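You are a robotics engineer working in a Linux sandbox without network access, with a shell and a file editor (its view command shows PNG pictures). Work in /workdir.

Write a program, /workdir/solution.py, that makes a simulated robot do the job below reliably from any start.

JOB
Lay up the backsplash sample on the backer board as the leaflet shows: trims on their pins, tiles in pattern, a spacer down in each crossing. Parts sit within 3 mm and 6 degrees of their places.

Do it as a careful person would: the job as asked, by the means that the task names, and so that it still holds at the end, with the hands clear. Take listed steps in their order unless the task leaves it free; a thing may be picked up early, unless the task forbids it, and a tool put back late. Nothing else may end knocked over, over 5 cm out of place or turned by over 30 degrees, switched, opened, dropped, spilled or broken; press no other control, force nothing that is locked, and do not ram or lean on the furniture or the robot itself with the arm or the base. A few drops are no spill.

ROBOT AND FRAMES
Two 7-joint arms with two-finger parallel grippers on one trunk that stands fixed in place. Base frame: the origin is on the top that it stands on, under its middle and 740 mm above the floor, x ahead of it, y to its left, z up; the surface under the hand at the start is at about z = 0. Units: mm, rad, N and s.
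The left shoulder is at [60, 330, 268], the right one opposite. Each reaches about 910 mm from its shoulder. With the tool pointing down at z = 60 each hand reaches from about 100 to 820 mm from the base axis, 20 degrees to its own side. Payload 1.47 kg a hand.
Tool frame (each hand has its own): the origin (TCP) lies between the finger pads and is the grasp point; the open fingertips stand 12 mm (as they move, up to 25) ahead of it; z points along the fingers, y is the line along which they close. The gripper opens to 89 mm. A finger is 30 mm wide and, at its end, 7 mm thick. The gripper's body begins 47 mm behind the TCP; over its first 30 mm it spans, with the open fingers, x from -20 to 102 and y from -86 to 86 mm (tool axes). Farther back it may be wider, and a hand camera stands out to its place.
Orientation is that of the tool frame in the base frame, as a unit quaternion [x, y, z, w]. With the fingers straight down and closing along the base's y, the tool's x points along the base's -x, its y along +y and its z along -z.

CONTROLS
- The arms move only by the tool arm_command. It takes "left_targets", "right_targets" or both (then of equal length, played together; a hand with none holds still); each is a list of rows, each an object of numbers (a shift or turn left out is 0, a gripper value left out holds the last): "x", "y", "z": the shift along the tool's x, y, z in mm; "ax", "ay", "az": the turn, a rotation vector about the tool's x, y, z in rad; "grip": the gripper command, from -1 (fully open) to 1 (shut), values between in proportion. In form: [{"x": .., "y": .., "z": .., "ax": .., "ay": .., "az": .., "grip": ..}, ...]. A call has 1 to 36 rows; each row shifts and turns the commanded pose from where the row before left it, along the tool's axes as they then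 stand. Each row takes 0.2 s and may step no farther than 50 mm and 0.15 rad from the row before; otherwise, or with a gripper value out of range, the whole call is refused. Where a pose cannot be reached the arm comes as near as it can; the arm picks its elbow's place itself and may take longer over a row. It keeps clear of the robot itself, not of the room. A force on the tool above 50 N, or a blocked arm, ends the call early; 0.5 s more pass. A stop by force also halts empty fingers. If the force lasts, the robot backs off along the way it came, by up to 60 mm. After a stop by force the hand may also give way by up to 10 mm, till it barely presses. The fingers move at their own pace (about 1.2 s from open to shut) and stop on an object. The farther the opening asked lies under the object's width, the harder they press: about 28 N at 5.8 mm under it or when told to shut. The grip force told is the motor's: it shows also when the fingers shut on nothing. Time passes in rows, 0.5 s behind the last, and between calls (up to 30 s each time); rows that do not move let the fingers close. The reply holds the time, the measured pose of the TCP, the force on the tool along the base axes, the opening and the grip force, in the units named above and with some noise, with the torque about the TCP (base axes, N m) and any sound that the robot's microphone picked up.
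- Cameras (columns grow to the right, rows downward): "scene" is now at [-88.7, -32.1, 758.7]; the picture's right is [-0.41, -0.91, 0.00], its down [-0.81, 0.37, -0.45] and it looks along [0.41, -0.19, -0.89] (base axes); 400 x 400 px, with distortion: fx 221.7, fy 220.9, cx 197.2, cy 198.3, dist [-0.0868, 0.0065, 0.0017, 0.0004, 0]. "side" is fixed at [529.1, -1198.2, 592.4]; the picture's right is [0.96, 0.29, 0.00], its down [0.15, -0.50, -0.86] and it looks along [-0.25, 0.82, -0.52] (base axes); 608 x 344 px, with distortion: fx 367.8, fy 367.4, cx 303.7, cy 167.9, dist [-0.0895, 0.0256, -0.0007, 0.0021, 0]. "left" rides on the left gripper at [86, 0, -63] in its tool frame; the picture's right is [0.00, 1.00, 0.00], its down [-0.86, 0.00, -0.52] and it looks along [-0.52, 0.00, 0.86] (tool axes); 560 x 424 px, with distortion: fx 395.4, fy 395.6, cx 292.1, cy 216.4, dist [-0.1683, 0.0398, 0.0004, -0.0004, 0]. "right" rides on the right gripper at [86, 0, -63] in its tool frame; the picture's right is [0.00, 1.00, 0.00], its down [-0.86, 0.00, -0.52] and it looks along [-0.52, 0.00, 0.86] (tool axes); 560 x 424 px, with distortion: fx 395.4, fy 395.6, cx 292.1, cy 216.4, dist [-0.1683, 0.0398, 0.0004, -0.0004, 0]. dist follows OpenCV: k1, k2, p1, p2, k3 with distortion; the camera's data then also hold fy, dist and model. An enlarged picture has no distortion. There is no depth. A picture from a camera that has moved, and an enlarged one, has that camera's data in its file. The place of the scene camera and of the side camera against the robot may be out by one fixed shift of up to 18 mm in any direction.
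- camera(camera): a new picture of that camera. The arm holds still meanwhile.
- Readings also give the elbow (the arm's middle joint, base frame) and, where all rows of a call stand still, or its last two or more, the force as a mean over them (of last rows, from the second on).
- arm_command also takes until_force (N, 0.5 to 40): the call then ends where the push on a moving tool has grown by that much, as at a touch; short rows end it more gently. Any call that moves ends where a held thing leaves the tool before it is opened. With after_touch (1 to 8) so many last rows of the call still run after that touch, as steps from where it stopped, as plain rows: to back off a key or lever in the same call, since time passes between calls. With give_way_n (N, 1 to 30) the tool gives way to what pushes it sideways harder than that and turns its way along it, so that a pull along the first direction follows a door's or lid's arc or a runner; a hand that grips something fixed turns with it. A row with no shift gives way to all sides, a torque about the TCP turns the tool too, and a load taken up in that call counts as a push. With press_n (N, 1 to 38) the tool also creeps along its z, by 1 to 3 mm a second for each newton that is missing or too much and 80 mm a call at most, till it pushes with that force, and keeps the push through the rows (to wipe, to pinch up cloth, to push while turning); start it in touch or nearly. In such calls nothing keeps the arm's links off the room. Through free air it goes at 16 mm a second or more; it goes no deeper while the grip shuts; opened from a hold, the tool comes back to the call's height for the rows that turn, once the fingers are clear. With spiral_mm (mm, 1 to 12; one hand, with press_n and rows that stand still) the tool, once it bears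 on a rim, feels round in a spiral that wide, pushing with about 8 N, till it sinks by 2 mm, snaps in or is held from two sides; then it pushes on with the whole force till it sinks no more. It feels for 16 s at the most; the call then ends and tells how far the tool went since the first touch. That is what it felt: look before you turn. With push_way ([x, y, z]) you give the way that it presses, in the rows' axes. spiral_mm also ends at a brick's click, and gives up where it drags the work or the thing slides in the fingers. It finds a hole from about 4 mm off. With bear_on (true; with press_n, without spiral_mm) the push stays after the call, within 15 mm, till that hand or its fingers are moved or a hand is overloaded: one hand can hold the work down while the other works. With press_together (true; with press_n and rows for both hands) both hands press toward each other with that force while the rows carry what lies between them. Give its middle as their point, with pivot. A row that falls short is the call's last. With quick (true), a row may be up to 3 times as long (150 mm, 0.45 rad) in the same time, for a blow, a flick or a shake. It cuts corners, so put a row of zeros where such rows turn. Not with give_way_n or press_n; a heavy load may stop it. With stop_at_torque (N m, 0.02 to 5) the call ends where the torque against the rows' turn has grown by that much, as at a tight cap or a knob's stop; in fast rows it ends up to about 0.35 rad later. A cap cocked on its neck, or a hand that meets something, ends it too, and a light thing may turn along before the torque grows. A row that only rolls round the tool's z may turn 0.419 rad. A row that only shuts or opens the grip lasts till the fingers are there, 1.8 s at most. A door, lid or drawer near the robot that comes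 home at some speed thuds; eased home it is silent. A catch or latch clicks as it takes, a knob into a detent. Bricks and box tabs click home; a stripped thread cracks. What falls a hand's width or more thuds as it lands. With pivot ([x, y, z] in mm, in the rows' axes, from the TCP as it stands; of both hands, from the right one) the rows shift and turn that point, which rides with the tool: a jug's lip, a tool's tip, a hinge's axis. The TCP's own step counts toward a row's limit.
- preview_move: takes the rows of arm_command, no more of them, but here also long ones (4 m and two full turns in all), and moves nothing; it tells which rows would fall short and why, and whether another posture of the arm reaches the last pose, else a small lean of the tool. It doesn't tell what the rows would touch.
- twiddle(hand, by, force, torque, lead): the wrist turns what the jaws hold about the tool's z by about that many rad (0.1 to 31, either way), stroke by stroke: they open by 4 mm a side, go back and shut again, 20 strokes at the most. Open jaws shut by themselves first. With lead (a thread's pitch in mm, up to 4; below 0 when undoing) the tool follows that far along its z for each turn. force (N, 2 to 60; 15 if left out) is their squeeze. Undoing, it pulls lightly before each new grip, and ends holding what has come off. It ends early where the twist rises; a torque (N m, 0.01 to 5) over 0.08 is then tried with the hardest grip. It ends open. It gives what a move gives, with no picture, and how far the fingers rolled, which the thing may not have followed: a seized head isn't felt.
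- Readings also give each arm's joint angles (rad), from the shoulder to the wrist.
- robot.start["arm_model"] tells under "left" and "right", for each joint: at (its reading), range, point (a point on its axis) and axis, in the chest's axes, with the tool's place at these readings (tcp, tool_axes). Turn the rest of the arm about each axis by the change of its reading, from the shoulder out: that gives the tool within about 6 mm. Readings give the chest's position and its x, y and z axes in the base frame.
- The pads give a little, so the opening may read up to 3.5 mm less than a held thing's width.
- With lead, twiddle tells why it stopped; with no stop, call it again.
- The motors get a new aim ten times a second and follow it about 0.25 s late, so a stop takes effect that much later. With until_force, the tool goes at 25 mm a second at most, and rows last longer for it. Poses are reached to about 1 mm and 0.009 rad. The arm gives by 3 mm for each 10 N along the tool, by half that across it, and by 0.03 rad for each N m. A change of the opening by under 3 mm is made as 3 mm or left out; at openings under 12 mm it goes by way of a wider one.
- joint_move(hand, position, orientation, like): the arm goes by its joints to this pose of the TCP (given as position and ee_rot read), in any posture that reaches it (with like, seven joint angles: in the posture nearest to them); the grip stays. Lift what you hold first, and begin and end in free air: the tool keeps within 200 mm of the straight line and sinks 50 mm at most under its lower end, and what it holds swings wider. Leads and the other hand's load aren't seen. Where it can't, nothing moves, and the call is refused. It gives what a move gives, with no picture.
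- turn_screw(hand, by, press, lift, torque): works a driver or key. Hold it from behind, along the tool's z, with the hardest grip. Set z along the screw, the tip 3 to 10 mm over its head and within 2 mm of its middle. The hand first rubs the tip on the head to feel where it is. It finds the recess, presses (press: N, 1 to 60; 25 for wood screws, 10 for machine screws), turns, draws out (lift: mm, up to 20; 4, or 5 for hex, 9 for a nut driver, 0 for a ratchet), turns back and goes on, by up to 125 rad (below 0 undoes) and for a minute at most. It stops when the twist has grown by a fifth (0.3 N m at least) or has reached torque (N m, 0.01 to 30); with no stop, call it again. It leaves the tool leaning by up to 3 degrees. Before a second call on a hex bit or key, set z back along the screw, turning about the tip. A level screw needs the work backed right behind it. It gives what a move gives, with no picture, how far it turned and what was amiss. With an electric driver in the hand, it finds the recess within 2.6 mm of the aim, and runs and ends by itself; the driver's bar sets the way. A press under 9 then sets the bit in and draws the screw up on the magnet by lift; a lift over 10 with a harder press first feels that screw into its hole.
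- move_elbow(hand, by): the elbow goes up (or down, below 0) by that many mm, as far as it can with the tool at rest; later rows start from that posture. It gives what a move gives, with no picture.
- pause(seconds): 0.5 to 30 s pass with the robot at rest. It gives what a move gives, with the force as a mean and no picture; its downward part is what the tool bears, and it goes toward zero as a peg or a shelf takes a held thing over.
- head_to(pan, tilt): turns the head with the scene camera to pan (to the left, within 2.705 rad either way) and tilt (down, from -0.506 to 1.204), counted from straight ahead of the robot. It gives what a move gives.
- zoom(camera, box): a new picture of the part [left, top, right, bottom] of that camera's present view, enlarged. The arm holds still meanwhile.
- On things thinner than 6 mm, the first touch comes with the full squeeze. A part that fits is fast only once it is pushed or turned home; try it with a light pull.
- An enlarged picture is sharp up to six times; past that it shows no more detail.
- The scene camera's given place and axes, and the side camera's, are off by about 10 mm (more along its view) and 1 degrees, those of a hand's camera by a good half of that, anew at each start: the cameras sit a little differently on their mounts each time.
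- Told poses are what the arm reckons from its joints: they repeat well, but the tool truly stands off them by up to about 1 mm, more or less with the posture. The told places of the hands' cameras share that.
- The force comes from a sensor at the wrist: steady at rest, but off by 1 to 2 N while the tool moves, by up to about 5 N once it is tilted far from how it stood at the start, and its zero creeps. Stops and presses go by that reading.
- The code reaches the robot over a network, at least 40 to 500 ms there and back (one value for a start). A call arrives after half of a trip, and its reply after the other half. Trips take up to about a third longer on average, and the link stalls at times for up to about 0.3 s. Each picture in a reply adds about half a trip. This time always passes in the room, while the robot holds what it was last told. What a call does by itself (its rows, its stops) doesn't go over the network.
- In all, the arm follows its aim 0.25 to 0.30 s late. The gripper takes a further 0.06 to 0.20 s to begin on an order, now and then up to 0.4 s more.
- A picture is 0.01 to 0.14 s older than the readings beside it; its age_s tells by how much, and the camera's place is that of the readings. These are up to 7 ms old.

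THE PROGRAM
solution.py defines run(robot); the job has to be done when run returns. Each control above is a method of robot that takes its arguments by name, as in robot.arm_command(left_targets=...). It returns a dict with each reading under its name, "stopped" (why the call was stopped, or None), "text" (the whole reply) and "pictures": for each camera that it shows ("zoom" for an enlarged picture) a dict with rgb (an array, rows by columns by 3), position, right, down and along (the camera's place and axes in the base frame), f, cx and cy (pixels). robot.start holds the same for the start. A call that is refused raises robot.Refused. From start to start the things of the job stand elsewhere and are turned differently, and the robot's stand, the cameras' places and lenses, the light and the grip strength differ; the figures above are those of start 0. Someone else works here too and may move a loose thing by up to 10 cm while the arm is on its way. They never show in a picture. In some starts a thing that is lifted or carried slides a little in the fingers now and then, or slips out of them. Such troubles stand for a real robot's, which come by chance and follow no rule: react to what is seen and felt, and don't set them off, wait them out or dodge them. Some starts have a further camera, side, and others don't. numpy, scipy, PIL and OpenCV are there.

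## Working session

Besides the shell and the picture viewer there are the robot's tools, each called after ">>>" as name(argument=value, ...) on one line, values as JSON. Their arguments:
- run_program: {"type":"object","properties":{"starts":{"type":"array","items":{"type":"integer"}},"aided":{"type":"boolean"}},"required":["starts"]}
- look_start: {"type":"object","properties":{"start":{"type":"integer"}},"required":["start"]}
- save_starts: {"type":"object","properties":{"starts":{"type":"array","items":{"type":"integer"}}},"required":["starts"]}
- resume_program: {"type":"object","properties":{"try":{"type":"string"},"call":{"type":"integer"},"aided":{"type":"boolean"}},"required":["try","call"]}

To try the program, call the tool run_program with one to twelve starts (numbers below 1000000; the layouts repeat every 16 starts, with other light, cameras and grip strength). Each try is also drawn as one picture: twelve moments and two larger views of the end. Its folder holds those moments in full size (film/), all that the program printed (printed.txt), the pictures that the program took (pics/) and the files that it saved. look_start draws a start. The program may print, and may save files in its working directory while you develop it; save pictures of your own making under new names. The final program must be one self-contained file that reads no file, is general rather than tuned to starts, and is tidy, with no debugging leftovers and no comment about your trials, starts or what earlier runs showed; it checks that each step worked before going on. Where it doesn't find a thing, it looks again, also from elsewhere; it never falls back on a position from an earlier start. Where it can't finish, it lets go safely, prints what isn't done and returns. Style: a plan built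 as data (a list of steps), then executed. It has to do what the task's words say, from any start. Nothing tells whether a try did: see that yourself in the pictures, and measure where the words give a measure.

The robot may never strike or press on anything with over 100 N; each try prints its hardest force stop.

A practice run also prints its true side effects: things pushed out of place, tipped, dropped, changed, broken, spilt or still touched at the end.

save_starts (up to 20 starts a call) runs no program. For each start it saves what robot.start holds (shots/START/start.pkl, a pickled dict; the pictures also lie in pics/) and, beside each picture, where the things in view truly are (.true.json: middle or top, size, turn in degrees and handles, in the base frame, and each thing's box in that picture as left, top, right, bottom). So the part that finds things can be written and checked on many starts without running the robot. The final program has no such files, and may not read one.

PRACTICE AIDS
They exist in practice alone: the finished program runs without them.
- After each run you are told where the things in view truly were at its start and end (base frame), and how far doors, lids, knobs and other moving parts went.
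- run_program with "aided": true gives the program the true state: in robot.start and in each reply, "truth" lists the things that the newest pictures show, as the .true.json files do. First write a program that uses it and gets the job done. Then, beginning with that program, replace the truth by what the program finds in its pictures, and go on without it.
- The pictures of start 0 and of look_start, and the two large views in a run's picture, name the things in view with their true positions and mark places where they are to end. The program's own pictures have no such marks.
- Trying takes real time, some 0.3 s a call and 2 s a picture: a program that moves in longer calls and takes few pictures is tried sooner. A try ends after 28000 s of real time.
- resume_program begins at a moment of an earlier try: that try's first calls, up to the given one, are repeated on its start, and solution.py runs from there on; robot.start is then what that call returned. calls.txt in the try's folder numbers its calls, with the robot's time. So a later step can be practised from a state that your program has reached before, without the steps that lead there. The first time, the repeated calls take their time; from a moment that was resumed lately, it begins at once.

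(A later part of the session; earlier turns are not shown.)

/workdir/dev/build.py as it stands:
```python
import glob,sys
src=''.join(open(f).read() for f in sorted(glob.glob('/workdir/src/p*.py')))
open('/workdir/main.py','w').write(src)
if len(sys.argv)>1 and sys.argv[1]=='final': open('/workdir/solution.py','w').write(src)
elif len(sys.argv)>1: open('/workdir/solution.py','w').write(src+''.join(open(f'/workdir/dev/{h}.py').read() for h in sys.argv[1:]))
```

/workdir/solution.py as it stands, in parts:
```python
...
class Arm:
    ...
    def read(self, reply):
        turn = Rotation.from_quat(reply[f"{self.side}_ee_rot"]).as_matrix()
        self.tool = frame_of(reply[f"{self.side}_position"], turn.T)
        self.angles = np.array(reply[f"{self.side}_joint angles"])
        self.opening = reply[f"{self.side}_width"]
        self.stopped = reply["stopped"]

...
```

```bash
cd /workdir && python3 dev/build.py hook job bump && tail -30 solution.py
```

```text
_wrap(Job, 'line_up', lambda s, r, place: f"goal {_p(r)} from {_p(s.held.arm.tool)}")
_wrap(Arm, 'feel_down', lambda s, r, by, force, **k: f"by {by:.1f} short {r:.1f}")
_wrap(Job, 'gauge', lambda s, r, pic, part, **k: f"#{pic.n} {part.kind.name} {_p(r[0])} {_fit(_S['fits'][-1])}" + _truth(s, near=part.at))
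_wrap(Handler, 'move_aside', lambda s, r, *a: f"-> {r}")
_drag = Handler.drag
def _drag2(route):
    _log('drag', route.part.kind.name, (route.stops[2] - route.stops[1])[:2, 3] @ _S['job'].board[:2, :2], _p(route.stops[1])); _drag(route)
Handler.drag = staticmethod(_drag2)
_wrap(Handler, 'drag_clear', lambda s, r, *a: f"-> {r}")
_wrap(Job, 'lay', lambda s, r, step: f"===== {step.name}: {_p(s.laid[step])} misfit {s.misfit(step, s.laid[step]):.2f}")
_wrap(Job, 'doubtful_steps', lambda s, r: f"DOUBT {[x.name for x in r]}")
_wrap(Bench, 'refind_board', lambda s, r: f"REFOUND {_p(s.board)}")
_wrap(Job, 'finish', lambda s, r, step, *a: f"----- {step.name}")
_wrap(Bench, 'measure', lambda s, r, pic, kind, guess, known: f"ODD #{pic.n} {r.kind.name} {_p(r.at)}" if r and (r.kind.fallen_from or tilt(r.at) > 0.02 or r.at[2, 3] > 1 and not known) else None)
_run = run
def run(robot):
    try: _run(_Robot(robot))
    except Exception: _log(_tb.format_exc()); print(_tb.format_exc()[-600:])
    print(_S['t'], _S['n'], 'cpu %.0f' % _time.process_time(), 'setbacks', open('log.txt').read().count('SETBACK'))


_swing = Arm.swing; _B = dict(n=0)
def _swing2(self, angles, goal):
    r = _swing(self, angles, goal)
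    j = _S['job']
    if j.is_surveyed and goal[2, 3] < 150 and len(j.laid) in (0, 2) and _B['n'] <= len(j.laid):
        _B['n'] = len(j.laid) + 1; _log('INJECT bump'); raise Bump('test')
    return r
Arm.swing = _swing2
del PLAN[4:]
```

>>> run_program(starts=[682,677,679], aided=true)

```text
start 682: the program ran to its end; ended at 471 s after 236 calls; force stops 0; side effects: none; picture: runs/046_start682/film.png
truly, at the start (base frame, mm): backer board middle [317.0, 118.0, 11.0], turned -95.0 degrees; edge trim middle [432.0, -388.0, 6.0], turned -77.0 degrees; edge trim middle [221.0, -343.0, 6.0], turned 89.0 degrees; wall tile middle [128.0, -54.0, 5.0], turned -90.0 degrees; wall tile middle [482.0, 552.0, 5.0], turned -93.0 degrees; wall tile middle [27.0, 456.0, 5.0], turned 164.0 degrees; wall tile middle [455.0, 383.0, 5.0], turned -92.0 degrees; wall tile middle [213.0, 392.0, 5.0], turned -108.0 degrees; wall tile middle [405.0, 529.0, 5.0], turned -87.0 degrees; liner tile middle [468.0, -170.0, 5.0], turned 93.0 degrees; liner tile middle [173.0, -212.0, 5.0], turned -39.0 degrees; liner tile middle [312.0, -160.0, 5.0], turned -90.0 degrees; wall tile middle [215.0, 554.0, 5.0], turned 179.0 degrees; wall tile middle [334.0, 392.0, 5.0], turned -75.0 degrees; wall tile middle [82.0, 184.0, 5.0], turned 131.0 degrees; cross spacer middle [599.0, 384.0, 14.0], turned 24.0 degrees
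truly, at the end (base frame, mm): backer board middle [317.0, 118.0, 11.0], turned -95.0 degrees; edge trim middle [336.0, 287.0, 19.0], turned -95.0 degrees; edge trim middle [306.0, -52.0, 19.0], turned 85.0 degrees; wall tile middle [258.0, 232.0, 17.0], turned -95.0 degrees; wall tile middle [482.0, 552.0, 5.0], turned -93.0 degrees; wall tile middle [27.0, 456.0, 5.0], turned 164.0 degrees; wall tile middle [455.0, 383.0, 5.0], turned -92.0 degrees; wall tile middle [213.0, 392.0, 5.0], turned -108.0 degrees; wall tile middle [405.0, 529.0, 5.0], turned -87.0 degrees; liner tile middle [468.0, -170.0, 5.0], turned 93.0 degrees; liner tile middle [173.0, -212.0, 5.0], turned -39.0 degrees; liner tile middle [312.0, -160.0, 5.0], turned -90.0 degrees; wall tile middle [215.0, 554.0, 5.0], turned 179.0 degrees; wall tile middle [334.0, 392.0, 5.0], turned -75.0 degrees; wall tile middle [239.0, 16.0, 17.0], turned -95.0 degrees; cross spacer middle [599.0, 384.0, 14.0], turned 24.0 degrees
The sample is laid up.
470.7 54 cpu 64 setbacks 3

start 677: the program ran to its end; ended at 413 s after 259 calls; force stops 0; side effects: none; picture: runs/046_start677/film.png
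truly, at the start (base frame, mm): backer board middle [422.0, -7.0, 11.0], turned -179.0 degrees; edge trim middle [38.0, -215.0, 6.0], turned -64.0 degrees; edge trim middle [-4.0, 173.0, 6.0], turned -34.0 degrees; wall tile middle [413.0, 208.0, 5.0], turned 32.0 degrees; wall tile middle [732.0, -273.0, 5.0], turned -169.0 degrees; wall tile middle [900.0, -227.0, 5.0], turned -79.0 degrees; wall tile middle [680.0, -159.0, 5.0], turned -177.0 degrees; wall tile middle [683.0, 36.0, 5.0], turned -86.0 degrees; wall tile middle [817.0, -91.0, 5.0], turned -135.0 degrees; liner tile middle [115.0, -2.0, 5.0], turned -174.0 degrees; liner tile middle [94.0, -81.0, 5.0], turned 164.0 degrees; liner tile middle [166.0, 134.0, 5.0], turned 180.0 degrees; wall tile middle [744.0, 234.0, 5.0], turned 151.0 degrees; wall tile middle [687.0, -71.0, 5.0], turned -165.0 degrees; wall tile middle [789.0, 85.0, 5.0], turned -10.0 degrees; cross spacer middle [589.0, -170.0, 14.0], turned -179.0 degrees
truly, at the end (base frame, mm): backer board middle [422.0, -7.0, 11.0], turned -179.0 degrees; edge trim middle [591.0, -8.0, 19.0], turned -179.0 degrees; edge trim middle [253.0, -13.0, 19.0], turned 1.0 degrees; wall tile middle [529.0, 64.0, 17.0], turned 1.0 degrees; wall tile middle [732.0, -273.0, 5.0], turned -169.0 degrees; wall tile middle [900.0, -227.0, 5.0], turned -79.0 degrees; wall tile middle [680.0, -159.0, 5.0], turned -177.0 degrees; wall tile middle [312.0, 61.0, 17.0], turned 1.0 degrees; wall tile middle [817.0, -91.0, 5.0], turned -135.0 degrees; liner tile middle [115.0, -2.0, 5.0], turned -174.0 degrees; liner tile middle [94.0, -81.0, 5.0], turned 164.0 degrees; liner tile middle [166.0, 134.0, 5.0], turned 180.0 degrees; wall tile middle [744.0,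 234.0, 5.0], turned 151.0 degrees; wall tile middle [687.0, -71.0, 5.0], turned -165.0 degrees; wall tile middle [789.0, 85.0, 5.0], turned -10.0 degrees; cross spacer middle [589.0, -170.0, 14.0], turned -179.0 degrees
The sample is laid up.
412.7 56 cpu 42 setbacks 3

start 679: the program ran to its end; ended at 318 s after 196 calls; force stops 0; side effects: none; picture: runs/046_start679/film.png
truly, at the start (base frame, mm): backer board middle [280.0, -385.0, 11.0], turned -88.0 degrees; edge trim middle [190.0, -825.0, 6.0], turned 113.0 degrees; edge trim middle [8.0, -577.0, 6.0], turned 150.0 degrees; wall tile middle [258.0, -707.0, 5.0], turned 177.0 degrees; wall tile middle [465.0, 52.0, 5.0], turned 92.0 degrees; wall tile middle [290.0, 24.0, 5.0], turned -80.0 degrees; wall tile middle [453.0, -160.0, 5.0], turned -94.0 degrees; wall tile middle [579.0, -68.0, 5.0], turned -164.0 degrees; wall tile middle [366.0, 20.0, 5.0], turned -93.0 degrees; liner tile middle [442.0, -572.0, 5.0], turned -91.0 degrees; liner tile middle [486.0, -787.0, 5.0], turned 3.0 degrees; liner tile middle [399.0, -863.0, 5.0], turned -163.0 degrees; wall tile middle [129.0, 62.0, 5.0], turned 10.0 degrees; wall tile middle [333.0, -115.0, 5.0], turned -92.0 degrees; wall tile middle [62.0, -173.0, 5.0], turned 176.0 degrees; cross spacer middle [444.0, -309.0, 14.0], turned 142.0 degrees
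truly, at the end (base frame, mm): backer board middle [280.0, -385.0, 11.0], turned -88.0 degrees; edge trim middle [278.0, -216.0, 19.0], turned 92.0 degrees; edge trim middle [288.0, -555.0, 19.0], turned 92.0 degrees; wall tile middle [214.0, -496.0, 17.0], turned 92.0 degrees; wall tile middle [465.0, 52.0, 5.0], turned 92.0 degrees; wall tile middle [207.0, -279.0, 17.0], turned -88.0 degrees; wall tile middle [453.0, -160.0, 5.0], turned -94.0 degrees; wall tile middle [579.0, -68.0, 5.0], turned -164.0 degrees; wall tile middle [366.0, 20.0, 5.0], turned -93.0 degrees; liner tile middle [442.0, -572.0, 5.0], turned -91.0 degrees; liner tile middle [486.0, -787.0, 5.0], turned 3.0 degrees; liner tile middle [399.0, -863.0, 5.0], turned -163.0 degrees; wall tile middle [129.0, 62.0, 5.0], turned 10.0 degrees; wall tile middle [333.0, -115.0, 5.0], turned -92.0 degrees; wall tile middle [62.0, -173.0, 5.0], turned 176.0 degrees; cross spacer middle [444.0, -309.0, 14.0], turned 142.0 degrees
The sample is laid up.
317.4 46 cpu 20 setbacks 2
```

```bash
cd /workdir && grep -a "find_leaflet\|INJECT\|SETBACK" runs/046_*/log.txt; python3 dev/build.py final && cp solution.py /tmp/final_047.py && wc -l solution.py && awk 'length>120' solution.py | wc -l && python3 - <<'E'
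import ast,re
s=open('/workdir/solution.py').read(); t=ast.parse(s)
names=set()
for n in ast.walk(t):
    if isinstance(n,(ast.FunctionDef,ast.ClassDef)): names.add(n.name)
    if isinstance(n,ast.Name) and isinstance(n.ctx,ast.Store): names.add(n.id)
    if isinstance(n,ast.Attribute) and isinstance(n.ctx,ast.Store): names.add(n.attr)
    if isinstance(n,ast.alias): names.add((n.asname or n.name).split('.')[0])
print('used once:',[x for x in sorted(names) if len(re.findall(r'\b'+re.escape(x)+r'\b',s))<2])
E
sed -n 1,30p solution.py; sed -n 357,420p solution.py
```

```text
runs/046_start677/log.txt:[  43.6 c24] find_leaflet (16.6,212.1,0.0 y-0.9) [cpu 0.36]
runs/046_start677/log.txt:[ 145.5 c72] INJECT bump
runs/046_start677/log.txt:[ 145.5 c72] SETBACK test
runs/046_start677/log.txt:[ 153.5 c76] find_leaflet (16.6,216.4,0.0 y-0.7) [cpu 0.36]
runs/046_start677/log.txt:[ 172.1 c87] SETBACK the trim is not where it was
runs/046_start677/log.txt:[ 312.9 c175] INJECT bump
runs/046_start677/log.txt:[ 312.9 c175] SETBACK test
runs/046_start677/log.txt:[ 317.4 c178] find_leaflet (16.4,216.5,0.0 y-0.6) [cpu 0.17]
runs/046_start679/log.txt:[  40.1 c19] find_leaflet (10.1,230.0,-0.0 y-1.8) [cpu 0.09]
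runs/046_start679/log.txt:[ 110.9 c54] INJECT bump
runs/046_start679/log.txt:[ 110.9 c54] SETBACK test
runs/046_start679/log.txt:[ 116.4 c58] find_leaflet (13.4,229.0,0.0 y-1.7) [cpu 0.17]
runs/046_start679/log.txt:[ 190.2 c104] INJECT bump
runs/046_start679/log.txt:[ 190.2 c104] SETBACK test
runs/046_start679/log.txt:[ 196.5 c108] find_leaflet (13.5,229.3,0.0 y-1.7) [cpu 0.19]
runs/046_start682/log.txt:[  33.5 c16] find_leaflet (-9.9,193.9,0.1 y5.0) [cpu 0.10]
runs/046_start682/log.txt:[  99.1 c46] INJECT bump
runs/046_start682/log.txt:[  99.1 c46] SETBACK test
runs/046_start682/log.txt:[ 104.4 c49] find_leaflet (-7.5,189.7,0.0 y5.2) [cpu 0.18]
runs/046_start682/log.txt:[ 122.8 c60] SETBACK the right hand did not get where it was sent
runs/046_start682/log.txt:[ 298.7 c131] INJECT bump
runs/046_start682/log.txt:[ 298.7 c131] SETBACK test
runs/046_start682/log.txt:[ 303.6 c134] find_leaflet (-8.8,193.4,0.0 y4.8) [cpu 0.18]
2195 solution.py
0
used once: ['LOOK']
"""Lay up the backsplash sample: two trims, twelve tiles and six spacers on the backer board.

The hand cameras find the board, the leaflet (an obstacle) and the loose parts, and are calibrated
on the board's own lines.  PLAN is then worked off step by step.  Every part is lined up with the
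board in one picture, set down by touch and looked at again before the next step begins.

Units are mm and rad.  Poses are 4 x 4 matrices, in the base frame unless said otherwise.
"""
import copy
import itertools
from dataclasses import dataclass, field, replace
from functools import partial

import cv2
import numpy as np
from scipy.ndimage import gaussian_filter1d
from scipy.optimize import linprog
from scipy.spatial import ConvexHull
from scipy.spatial.transform import Rotation

# ------------------------------------------------------------------------------------ geometry

PI = np.pi
FINGERS_DOWN = np.diag([1.0, -1.0, -1.0, 1.0])


def pose(x=0.0, y=0.0, z=0.0, yaw=0.0):
    c, s = np.cos(yaw), np.sin(yaw)
    return np.array([[c, -s, 0, x], [s, c, 0, y], [0, 0, 1, z], [0, 0, 0, 1.0]])


JOINT = 4.0
FINGER_ROOM = 15.0


@dataclass(frozen=True)
class Step:
    """One part and its place on the board."""
    name: str
    kind: Kind
    x: float
    y: float
    yaw: float = 0.0
    lead: float = 0.0           # a tile is set down this far out, for the finger, and pushed home
    then_check: bool = False    # whether the whole board is looked over after this step

    @property
    def place(self):
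        return pose(self.x, self.y, BOARD_TOP, self.yaw)

    def adjoins(self, other):
        """Whether this is a spacer and the other one of the four tiles round it."""
        return self.kind is SPACER and other.lead > 0 and abs(other.x - self.x) < 60 and abs(other.y - self.y) < 35


def row(number, y, ends, middle, lead=FINGER_ROOM - JOINT):
    places = (("left", -108.2, ends), ("right", 108.2, ends), ("middle", 0, middle))
    return [Step(f"{side} {kind.name} of row {number}", kind, x, y, lead=lead) for side, x, kind in places]


def checked(*steps):
    return [*steps[:-1], replace(steps[-1], then_check=True)]


PLAN = [
    Step("left trim", TRIM, -169.4, 3, PI / 2),
    Step("right trim", TRIM, 169.4, 3, PI / 2),
    *checked(*row(1, -69.9, ends=WHITE, middle=GREEN, lead=FINGER_ROOM),
             *row(2, -15.7, ends=GREEN, middle=WHITE),
             *row(3, 30.5, ends=LINER, middle=LINER),
             *row(4, 76.7, ends=WHITE, middle=GREEN)),
    *checked(*(Step(f"{side} spacer over row {number}", SPACER, x, y)
               for number, y in ((1, -42.8), (2, 11.4), (3, 49.6)) for side, x in (("left", -54), ("right", 54)))),
]


@dataclass(eq=False)
class Part:
    kind: Kind
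    at: np.ndarray
    seen_from: float = np.inf   # the camera's distance when it was measured

    @property
    def solid(self):
        return self.kind.body.at(self.at)

    def may_be(self, kind, at):
        """Whether something of that kind at that pose has to be this part."""
        overlaps = self.solid.distance(at[:3, 3]) < 3 and abs((at - self.at)[2, 3]) < 3
        return kind.has_shape_of(self.kind) and (overlaps or apart(at, self.at) < 20)


class Setback(Exception):
    """Something did not go as meant; the step may be tried again."""
```

```bash
cd /workdir && grep -n "\bLOOK\b" solution.py; dev/L 046_start682 100 150 | cut -c1-230; sed -n 58,75p runs/046_start682/calls.txt | cut -c1-260; grep -n "did not get where" -B28 -A6 solution.py
```

```text
933:LOOK, GRASP, LIFT, CARRY, HOVER, SEAT = range(6)        # the stops of a route that moves a part
[ 104.4 c48] enter 250 routes -> right cost -11.6 (615.0,-81.4,350.0 y-30.0)
[ 104.4 c49] picture #17 right
[ 104.4 c49] find_leaflet (-7.5,189.7,0.0 y5.2)
[ 110.3 c52] enter 48 routes -> right cost 2.9 (437.2,-385.9,100.0 y13.1) (437.2,-385.9,26.8 y13.1) (437.2,-385.9,71.8 y13.1) (336.7,286.6,71.8 y-4.9) (336.7,286.6,53.8 y
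[ 110.3 c53] picture #18 right
[ 110.3 c53] note wanted (431.8,-387.1,0.0 y13.0) #18 green:2 white:3 blue :3 trim:2 space:4
[ 112.9 c55] enter 24 routes -> right cost 2.9 (436.7,-386.0,100.0 y13.0) (436.7,-386.0,26.8 y13.0) (436.7,-386.0,71.8 y13.0) (336.7,286.6,71.8 y-4.9) (336.7,286.6,53.8 y
[ 114.8 c57] picture #19 right
[ 114.8 c57] note wanted (431.7,-387.2,0.0 y13.0) #19 green:2 white:3 blue :3 trim:2 space:4
[ 118.5 c58] feel_down by 28.0 short 0.3
[ 120.8 c59] pick_up trim (431.7,-387.2,0.0 y13.0) hold (5.0,0.0,27.3 y-0.0) w 16.1 TRUE [432.0, -388.0, 6.0] y-77.0 t0
[ 122.8 c60] SETBACK the right hand did not get where it was sent
[ 126.3 c62] enter 250 routes -> right cost -11.9 (438.8,-404.8,200.0 y-30.0)
[ 126.3 c63] picture #20 right
[ 126.3 c63] measure ODD #20 fallen spacer (384.6,-198.9,0.0 y62.2)
[ 126.3 c63] note #20 green:2 white:3 blue :3 trim:2 space:4
[ 129.6 c65] enter 48 routes -> right cost 3.7 (436.0,-388.3,100.0 y10.1) (436.0,-388.3,26.8 y10.1) (436.0,-388.3,71.8 y10.1) (336.7,286.6,71.8 y-4.9) (336.7,286.6,53.8 y
[ 129.6 c66] picture #21 right
[ 129.6 c66] note wanted (431.6,-389.2,0.0 y10.1) #21 green:2 white:3 blue :3 trim:2 space:4
[ 132.2 c68] enter 24 routes -> right cost 4.6 (436.5,-388.3,100.0 y10.1) (436.5,-388.3,26.8 y10.1) (436.5,-388.3,71.8 y10.1) (336.7,286.6,71.8 y-4.9) (336.7,286.6,53.8 y
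[ 134.1 c70] picture #22 right
[ 134.1 c70] note wanted (431.3,-389.2,0.0 y10.1) #22 green:2 white:3 blue :3 trim:2 space:4
[ 137.8 c71] feel_down by 28.0 short 0.2
[ 140.2 c72] pick_up trim (431.3,-389.2,0.0 y10.1) hold (5.0,0.0,27.2 y0.0) w 16.1 TRUE [432.0, -390.0, 6.0] y-80.0 t0
58 118.5 s arm_command
59 120.8 s arm_command
60 122.8 s arm_command
61 124.0 s arm_command
62 126.3 s arm_command
63 126.7 s camera
64 129.6 s arm_command
65 130.2 s preview_move
66 130.6 s camera
67 132.2 s arm_command
68 132.7 s preview_move
69 134.1 s arm_command
70 134.6 s camera
71 137.8 s arm_command
72 140.2 s arm_command
73 148.4 s arm_command
74 154.4 s arm_command
75 156.1 s arm_command
839-            if opening is not None:
840-                rows[0]["grip"] = self.grip_value(opening)
841-            self.read(self.robot.arm_command(**{f"{self.side}_targets": rows}, **options))
842-            if self.stopped:
843-                self.take_up_aim([self.aim, *part])
844-                return False
845-            self.aim = part[-1]
846-        return True
847-
848-    def take_up_aim(self, path):
849-        """After a stop, the commanded pose lies on the path as far as the tool got."""
850-        dense = [goal for a, b in zip(path, path[1:]) for goal in between(a, b, 0.5, 0.005)]
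851-        gaps = [norm(untwist(inverse(goal) @ self.tool) * (1, 1, 1, 100, 100, 100)) for goal in dense]
852-        self.aim = dense[np.argmin(gaps)] if min(gaps) < 2.5 else self.tool
853-
854-    def go(self, *stops, **options):
855-        """Move the tool through free air, and see that it arrives."""
856-        goal = stops[-1]
857-        for way in (stops, [goal]):
858-            if self.follow(way, **options) and not alike(goal, self.tool, 3, 1.7):      # it may still be on its way
859-                self.read(self.robot.pause(seconds=1))
860-            if self.stopped:
861-                break
862-            if alike(goal, self.tool, 3, 1.7):
863-                return
864-            self.aim = self.tool
865-            if not alike(goal, self.tool, 15, 6):
866-                break
867:        raise Setback(f"the {self.side} hand did not get where it was sent")
868-
869-    def gets_along(self, stops, **options):
870-        try:
871-            self.go(*stops, **options)
872-        except Setback:
873-            return False
```

```bash
cd /workdir && cat dev/L; grep -a " c5[6-9]\]\| c6[0-3]\]" runs/046_start682/log.txt | cut -c1-420; ls runs/046_start682; echo; dev/L 045_start682 140 160 | cut -c1-200; grep -a -l "did not get where" runs/04[0-6]*/log.txt
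```

```text
#!/bin/bash
# usage: L run [from-time] [to-time] ; hides plain calls unless V=1
f=$(ls -d /workdir/runs/$1*|head -1)/log.txt
awk -v a=${2:-0} -v b=${3:-99999} '{t=substr($0,2,6)+0; if($0~/^\[/) on=(t>=a&&t<=b); if(on) print}' $f | { if [ -z "$V" ]; then grep -v '^\[[^]]*\]    \. ' ; else cat; fi; } | sed -e 's/ \[cpu 0\.[0-9]*\]//' -e 's/ q \[[^]]*\]//' -e 's/  */ /g' | cut -c1-${W:-170}
[ 114.8 c56]    . arm_c r 2 (436.3,-385.7,54.9 y12.9) w 27.6 F [0.0, -0.2, -0.2] q [-0.02, 0.04, -0.12, 2.57, 0.01, 0.53, -0.38]   
[ 114.8 c57] picture #19 right [cpu 0.02]
[ 114.8 c57] note wanted (431.7,-387.2,0.0 y13.0) #19 green:2 white:3 blue :3 trim:2 space:4 [cpu 0.05]
[ 118.5 c58]    . arm_c r 10 (436.8,-386.7,27.1 y12.9) w 27.6 F [0.0, -0.4, 0.1] q [-0.15, 0.13, 0.0, 2.57, 0.0, 0.44, -0.37] {'until_force': 5}  
[ 118.5 c58] feel_down by 28.0 short 0.3 [cpu 0.00]
[ 120.8 c59]    . arm_c r 1 (436.9,-386.6,27.3 y12.9) w 16.1 F [0.1, -0.3, 0.1] q [-0.15, 0.13, 0.0, 2.57, 0.0, 0.44, -0.37]   
[ 120.8 c59] pick_up trim (431.7,-387.2,0.0 y13.0) hold (5.0,0.0,27.3 y-0.0) w 16.1 TRUE [432.0, -388.0, 6.0] y-77.0 t0 [cpu 0.08]
[ 122.8 c60]    . arm_c r 36 (418.8,-381.5,71.6 y12.3) w 8.8 F [0.1, -0.2, 0.0] q [-0.14, -0.06, 0.0, 2.63, 0.0, 0.57, -0.36]  STOP stopped in row 6 (right hand): the held thing left the tool; the commanded pose is now the measured one 
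[ 122.8 c60] SETBACK the right hand did not get where it was sent
[ 124.0 c61]    . arm_c r 1 (418.8,-381.4,100.4 y12.3) w 8.8 F [0.1, -0.2, -0.3] q [-0.14, -0.14, 0.0, 2.6, 0.0, 0.68, -0.36]   
[ 126.3 c62]    . arm_c r 6 (438.3,-405.1,200.5 y-30.2) w 88.8 F [0.0, -0.2, 0.0] q [-0.24, -0.25, 0.04, 2.39, 0.01, 1.0, 0.32]   
[ 126.3 c62] enter 250 routes -> right cost -11.9 (438.8,-404.8,200.0 y-30.0) [cpu 0.02]
[ 126.3 c63] picture #20 right [cpu 0.02]
[ 126.3 c63] measure ODD #20 fallen spacer (384.6,-198.9,0.0 y62.2) [cpu 0.27]
[ 126.3 c63] note #20 green:2 white:3 blue :3 trim:2 space:4 [cpu 0.57]
calls.txt
film
film.png
log.txt
pics
pics.pkl
printed.txt
solution.py

[ 140.6 c72] feel_down by 28.0 short 0.3
[ 142.9 c73] pick_up trim (431.8,-387.3,0.0 y12.9) hold (5.0,0.0,27.3 y0.0) w 16.1 TRUE [432.0, -388.0, 6.0] y-77.0 t0
[ 158.1 c77] picture #27 right
[ 158.1 c77] in_hand #27 hold (5.8,0.1,28.3 y-0.2) 90/90 pin30
[ 158.1 c77] fit_board #27 hits 64/64 pin12 d [ 1.11 0.28 -0.02 0.02 0.07 -0.04]
[ 159.9 c79] picture #28 right
[ 159.9 c79] in_hand #28 hold (6.0,0.3,28.5 y-0.3) 87/89 pin31
[ 159.9 c79] fit_board #28 hits 84/84 pin32 d [1.19 0.71 0.09 0.09 0.01 0.02]
[ 159.9 c79] line_up goal (340.4,285.4,40.4 y-5.1) from (340.4,284.9,55.6 y-5.0)
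runs/040_start608/log.txt
runs/040_start618/log.txt
runs/040_start624/log.txt
runs/040_start626/log.txt
runs/041_start627/log.txt
runs/041_start628/log.txt
runs/041_start634/log.txt
runs/041_start650/log.txt
runs/041_start656/log.txt
runs/041_start666/log.txt
runs/042_start629/log.txt
runs/042_start631/log.txt
runs/043_start629/log.txt
runs/044_start673/log.txt
runs/044_start679/log.txt
runs/044_start682/log.txt
runs/044_start683/log.txt
runs/046_start682/log.txt
```

```bash
cd /workdir && sed -n 1660,1765p solution.py; sed -n 800,846p solution.py
```

```text
                    cost += 2.5         # from outside, the camera would see the trim in front of the tile's end
            routes.append(Route(stops, kind.width + room, cost, part=part, hold=hold, width=kind.width, turn=turn))
        return routes

    def approach(self, parts, routes_for):
        """Bring a hand over one of the parts and look at it closely.  Gives the route on, or None."""
        route = self.enter([route for part in parts for route in routes_for(part)])
        if route is None:
            return None
        for _ in range(4):
            arm, part, viewpoint = route.arm, route.part, route.arm.aim
            self.note(arm.picture(), part)
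            route = self.enter(routes_for(part))
            if route is None:
                raise Setback(f"a {part.kind.name} lies otherwise than it seemed")
            if route.arm is arm and alike(arm.aim, viewpoint, 35, 50):
                return route
        raise Setback("no steady way to a part was found")

    def pick_up(self, route):
        arm, part, planned, drop = route.arm, route.part, route.part.at, 28
        arm.go(raised(route.stops[GRASP], drop))
        self.note(arm.picture(), part)
        if abs((part.at - planned)[2, 3]) < 7:          # from so near, its lean shows less well than before
            part.at = at_height(level(part.at), planned[2, 3]) @ inverse(level(planned)) @ planned
        grasp = part.at @ route.hold
        if not alike(grasp, route.stops[GRASP], 5, 20 if part.kind.is_spacer else 5):
            raise Setback(f"the {part.kind.name} has moved")
        if not alike(raised(grasp, drop), arm.aim, 1, 1):
            arm.go(raised(grasp, drop))
        if arm.feel_down(drop, 5) > 2.5:
            self.snags += [grasp, grasp @ pose(yaw=PI)]
            raise Setback("a finger met something on its way down")
        arm.set_opening(route.width - 7)
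        if abs(arm.opening - route.width + 0.5) > 3:
            arm.set_opening(route.opening)
            raise Setback(f"the fingers did not close on the {part.kind.name}")
        route.hold = inverse(part.at) @ at_height(grasp, arm.tool[2, 3])
        self.loose.remove(part)
        self.held = route

    def still_holds(self):
        return self.held is not None and self.held.arm.opening > self.held.width - 4.5

    def check_hold(self):
        if not self.still_holds():
            raise Setback(f"the {self.held.part.kind.name} slipped out")

    def carry(self):
        route = self.held
        route.arm.go(*route.legs[LIFT], *route.legs[CARRY], step=20)
        route.arm.go(*route.legs[HOVER], until_force=10)
        self.check_hold()

    def in_hand(self, picture):
        """Where the held part is.  It counts as tipped between the pads only where that clearly shows."""
        route, kind = self.held, self.held.part.kind
        alike_behind = [solid.grown(2).as_backdrop() for solid in self.spacer_solids() if kind is SPACER]

        def worth(fit):
            return fit.support * (fit.pinning > 6) - apart(fit.at, picture.tool @ inverse(route.hold)) / 300

        def best_fit(slides, pitches, spreads):
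            tools = [picture.tool @ pose(z=15) @ pitched(pitch) @ pose(z=-15) for pitch in pitches]
            guesses = [tool @ inverse(route.hold) @ pose(*slide * route.hold[:2, 0])
                       for slide in slides for tool in tools]
            return max((picture.fit(kind.model, guess, spreads, 4, alike_behind, guess @ pose(yaw=heading(route.hold)))
                        for guess in guesses), key=worth)

        slid = SPACER_SLID if kind is SPACER else SLID
        fit = best_fit((0, -6, 6), (0,), slid)
        if worth(fit) < 0.75:
            tipped = best_fit(range(-32, 33, 8), (0, -0.12, 0.12, -0.25, 0.25), np.maximum(slid, TIPPED))
            fit = tipped if worth(tipped) > worth(fit) + 0.2 else fit
        if worth(fit) < 0.5:
            raise Setback(f"the {kind.name} is not seen between the fingers")
        route.hold = inverse(fit.at) @ picture.tool
        return fit.at

    def let_go(self, part):
        """Open the fingers and draw them off what they held, which is now that loose part."""
        arm = self.held.arm
        arm.set_opening(self.held.width + RELEASE)
        self.held = None
        self.loose.append(part)
        arm.go(arm.aim @ pose(z=-24))

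    def put_down(self, part, tool):
        """Lower the held part onto whatever is under it, which is expected with the tool at that pose."""
        arm = self.held.arm
        arm.feel_down((arm.aim - tool)[2, 3] + 4, 3, slowly=9)
        self.let_go(part)

    def put_back(self):
        """Return the held part along its way to where it lay."""
        route, arm = self.held, self.held.arm
        way = [route.stops[LIFT], *route.legs[CARRY]]
        reached = np.argmin([apart(arm.aim, each) + 50 * norm(untwist(inverse(arm.aim) @ each)[3:]) for each in way])
        arm.follow([at_height(arm.aim, way[0][2, 3]), *way[reached::-1]], step=20)
        at = self.resting(route.part.kind, arm.tool @ inverse(route.hold), self.low_things())
        self.put_down(Part(route.part.kind, at), at @ route.hold)

    # Parts that cannot be taken straight to their place.

    def free_spots(self, part, near):
        """Poses where the part has room, the nearest first: on the bare table or, to right a trim, on the board."""
    def stages(self, start, end):
        """Postures that cut a move by the joints into pieces so straight that the robot makes no detour."""
        places = self.tool_at(np.linspace(start, end, 9))[:, :3, 3]
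        if norm(places - np.linspace(places[0], places[-1], 9)).max() < 170 and abs(end[0] - start[0]) < 1.3:
            return [end]
        middle = (start + end) / 2
        return self.stages(start, middle) + self.stages(middle, end)

    def link_balls(self, postures):
        """Balls (x, y, z, radius) along the upper arm and the forearm, with their one-sided brackets."""
        frames = self.links(postures)
        _, shoulder, _, elbow, _, wrist, _ = np.moveaxis(self.joint_places(frames), -2, 0)
        axes = self.sense * np.einsum("...kij,kj->k...i", frames[..., :3, :3], self.axes)
        balls = [(shoulder + along * axes[2] + aside * axes[1], radius) for along, aside, radius in UPPER_ARM]
        balls += [(elbow + aside * axes[3], 48) for aside in (-66, -20, 28)]
        balls += [(wrist - back * axes[4] + aside * axes[5], radius) for back, aside, radius in FOREARM]
        return np.stack([np.insert(centre, 3, radius, axis=-1) for centre, radius in balls], axis=-2)

    # Readings and moves.

    def read(self, reply):
        turn = Rotation.from_quat(reply[f"{self.side}_ee_rot"]).as_matrix()
        self.tool = frame_of(reply[f"{self.side}_position"], turn.T)
        self.angles = np.array(reply[f"{self.side}_joint angles"])
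        self.opening = reply[f"{self.side}_width"]
        self.stopped = reply["stopped"]

    def rows(self, path):
        steps = [untwist(inverse(a) @ b) for a, b in zip([self.aim, *path], path)]
        return [dict(zip(("x", "y", "z", "ax", "ay", "az"), map(float, step))) for step in steps]

    def follow(self, stops, step=42.0, opening=None, **options):
        """Move the tool straight from stop to stop.  Tells whether nothing stopped it."""
        path = [self.aim]
        for stop in stops:
            path += between(path[-1], stop, step, 0.145)
        for first in range(1, len(path), 36):
            part = path[first:first + 36]
            rows = self.rows(part)
            if opening is not None:
                rows[0]["grip"] = self.grip_value(opening)
            self.read(self.robot.arm_command(**{f"{self.side}_targets": rows}, **options))
            if self.stopped:
                self.take_up_aim([self.aim, *part])
                return False
            self.aim = part[-1]
        return True
```

```bash
cd /workdir && cmp solution.py /tmp/final_047.py && echo same && grep -c "_wrap\|_log" solution.py
```

```text
same
0
```

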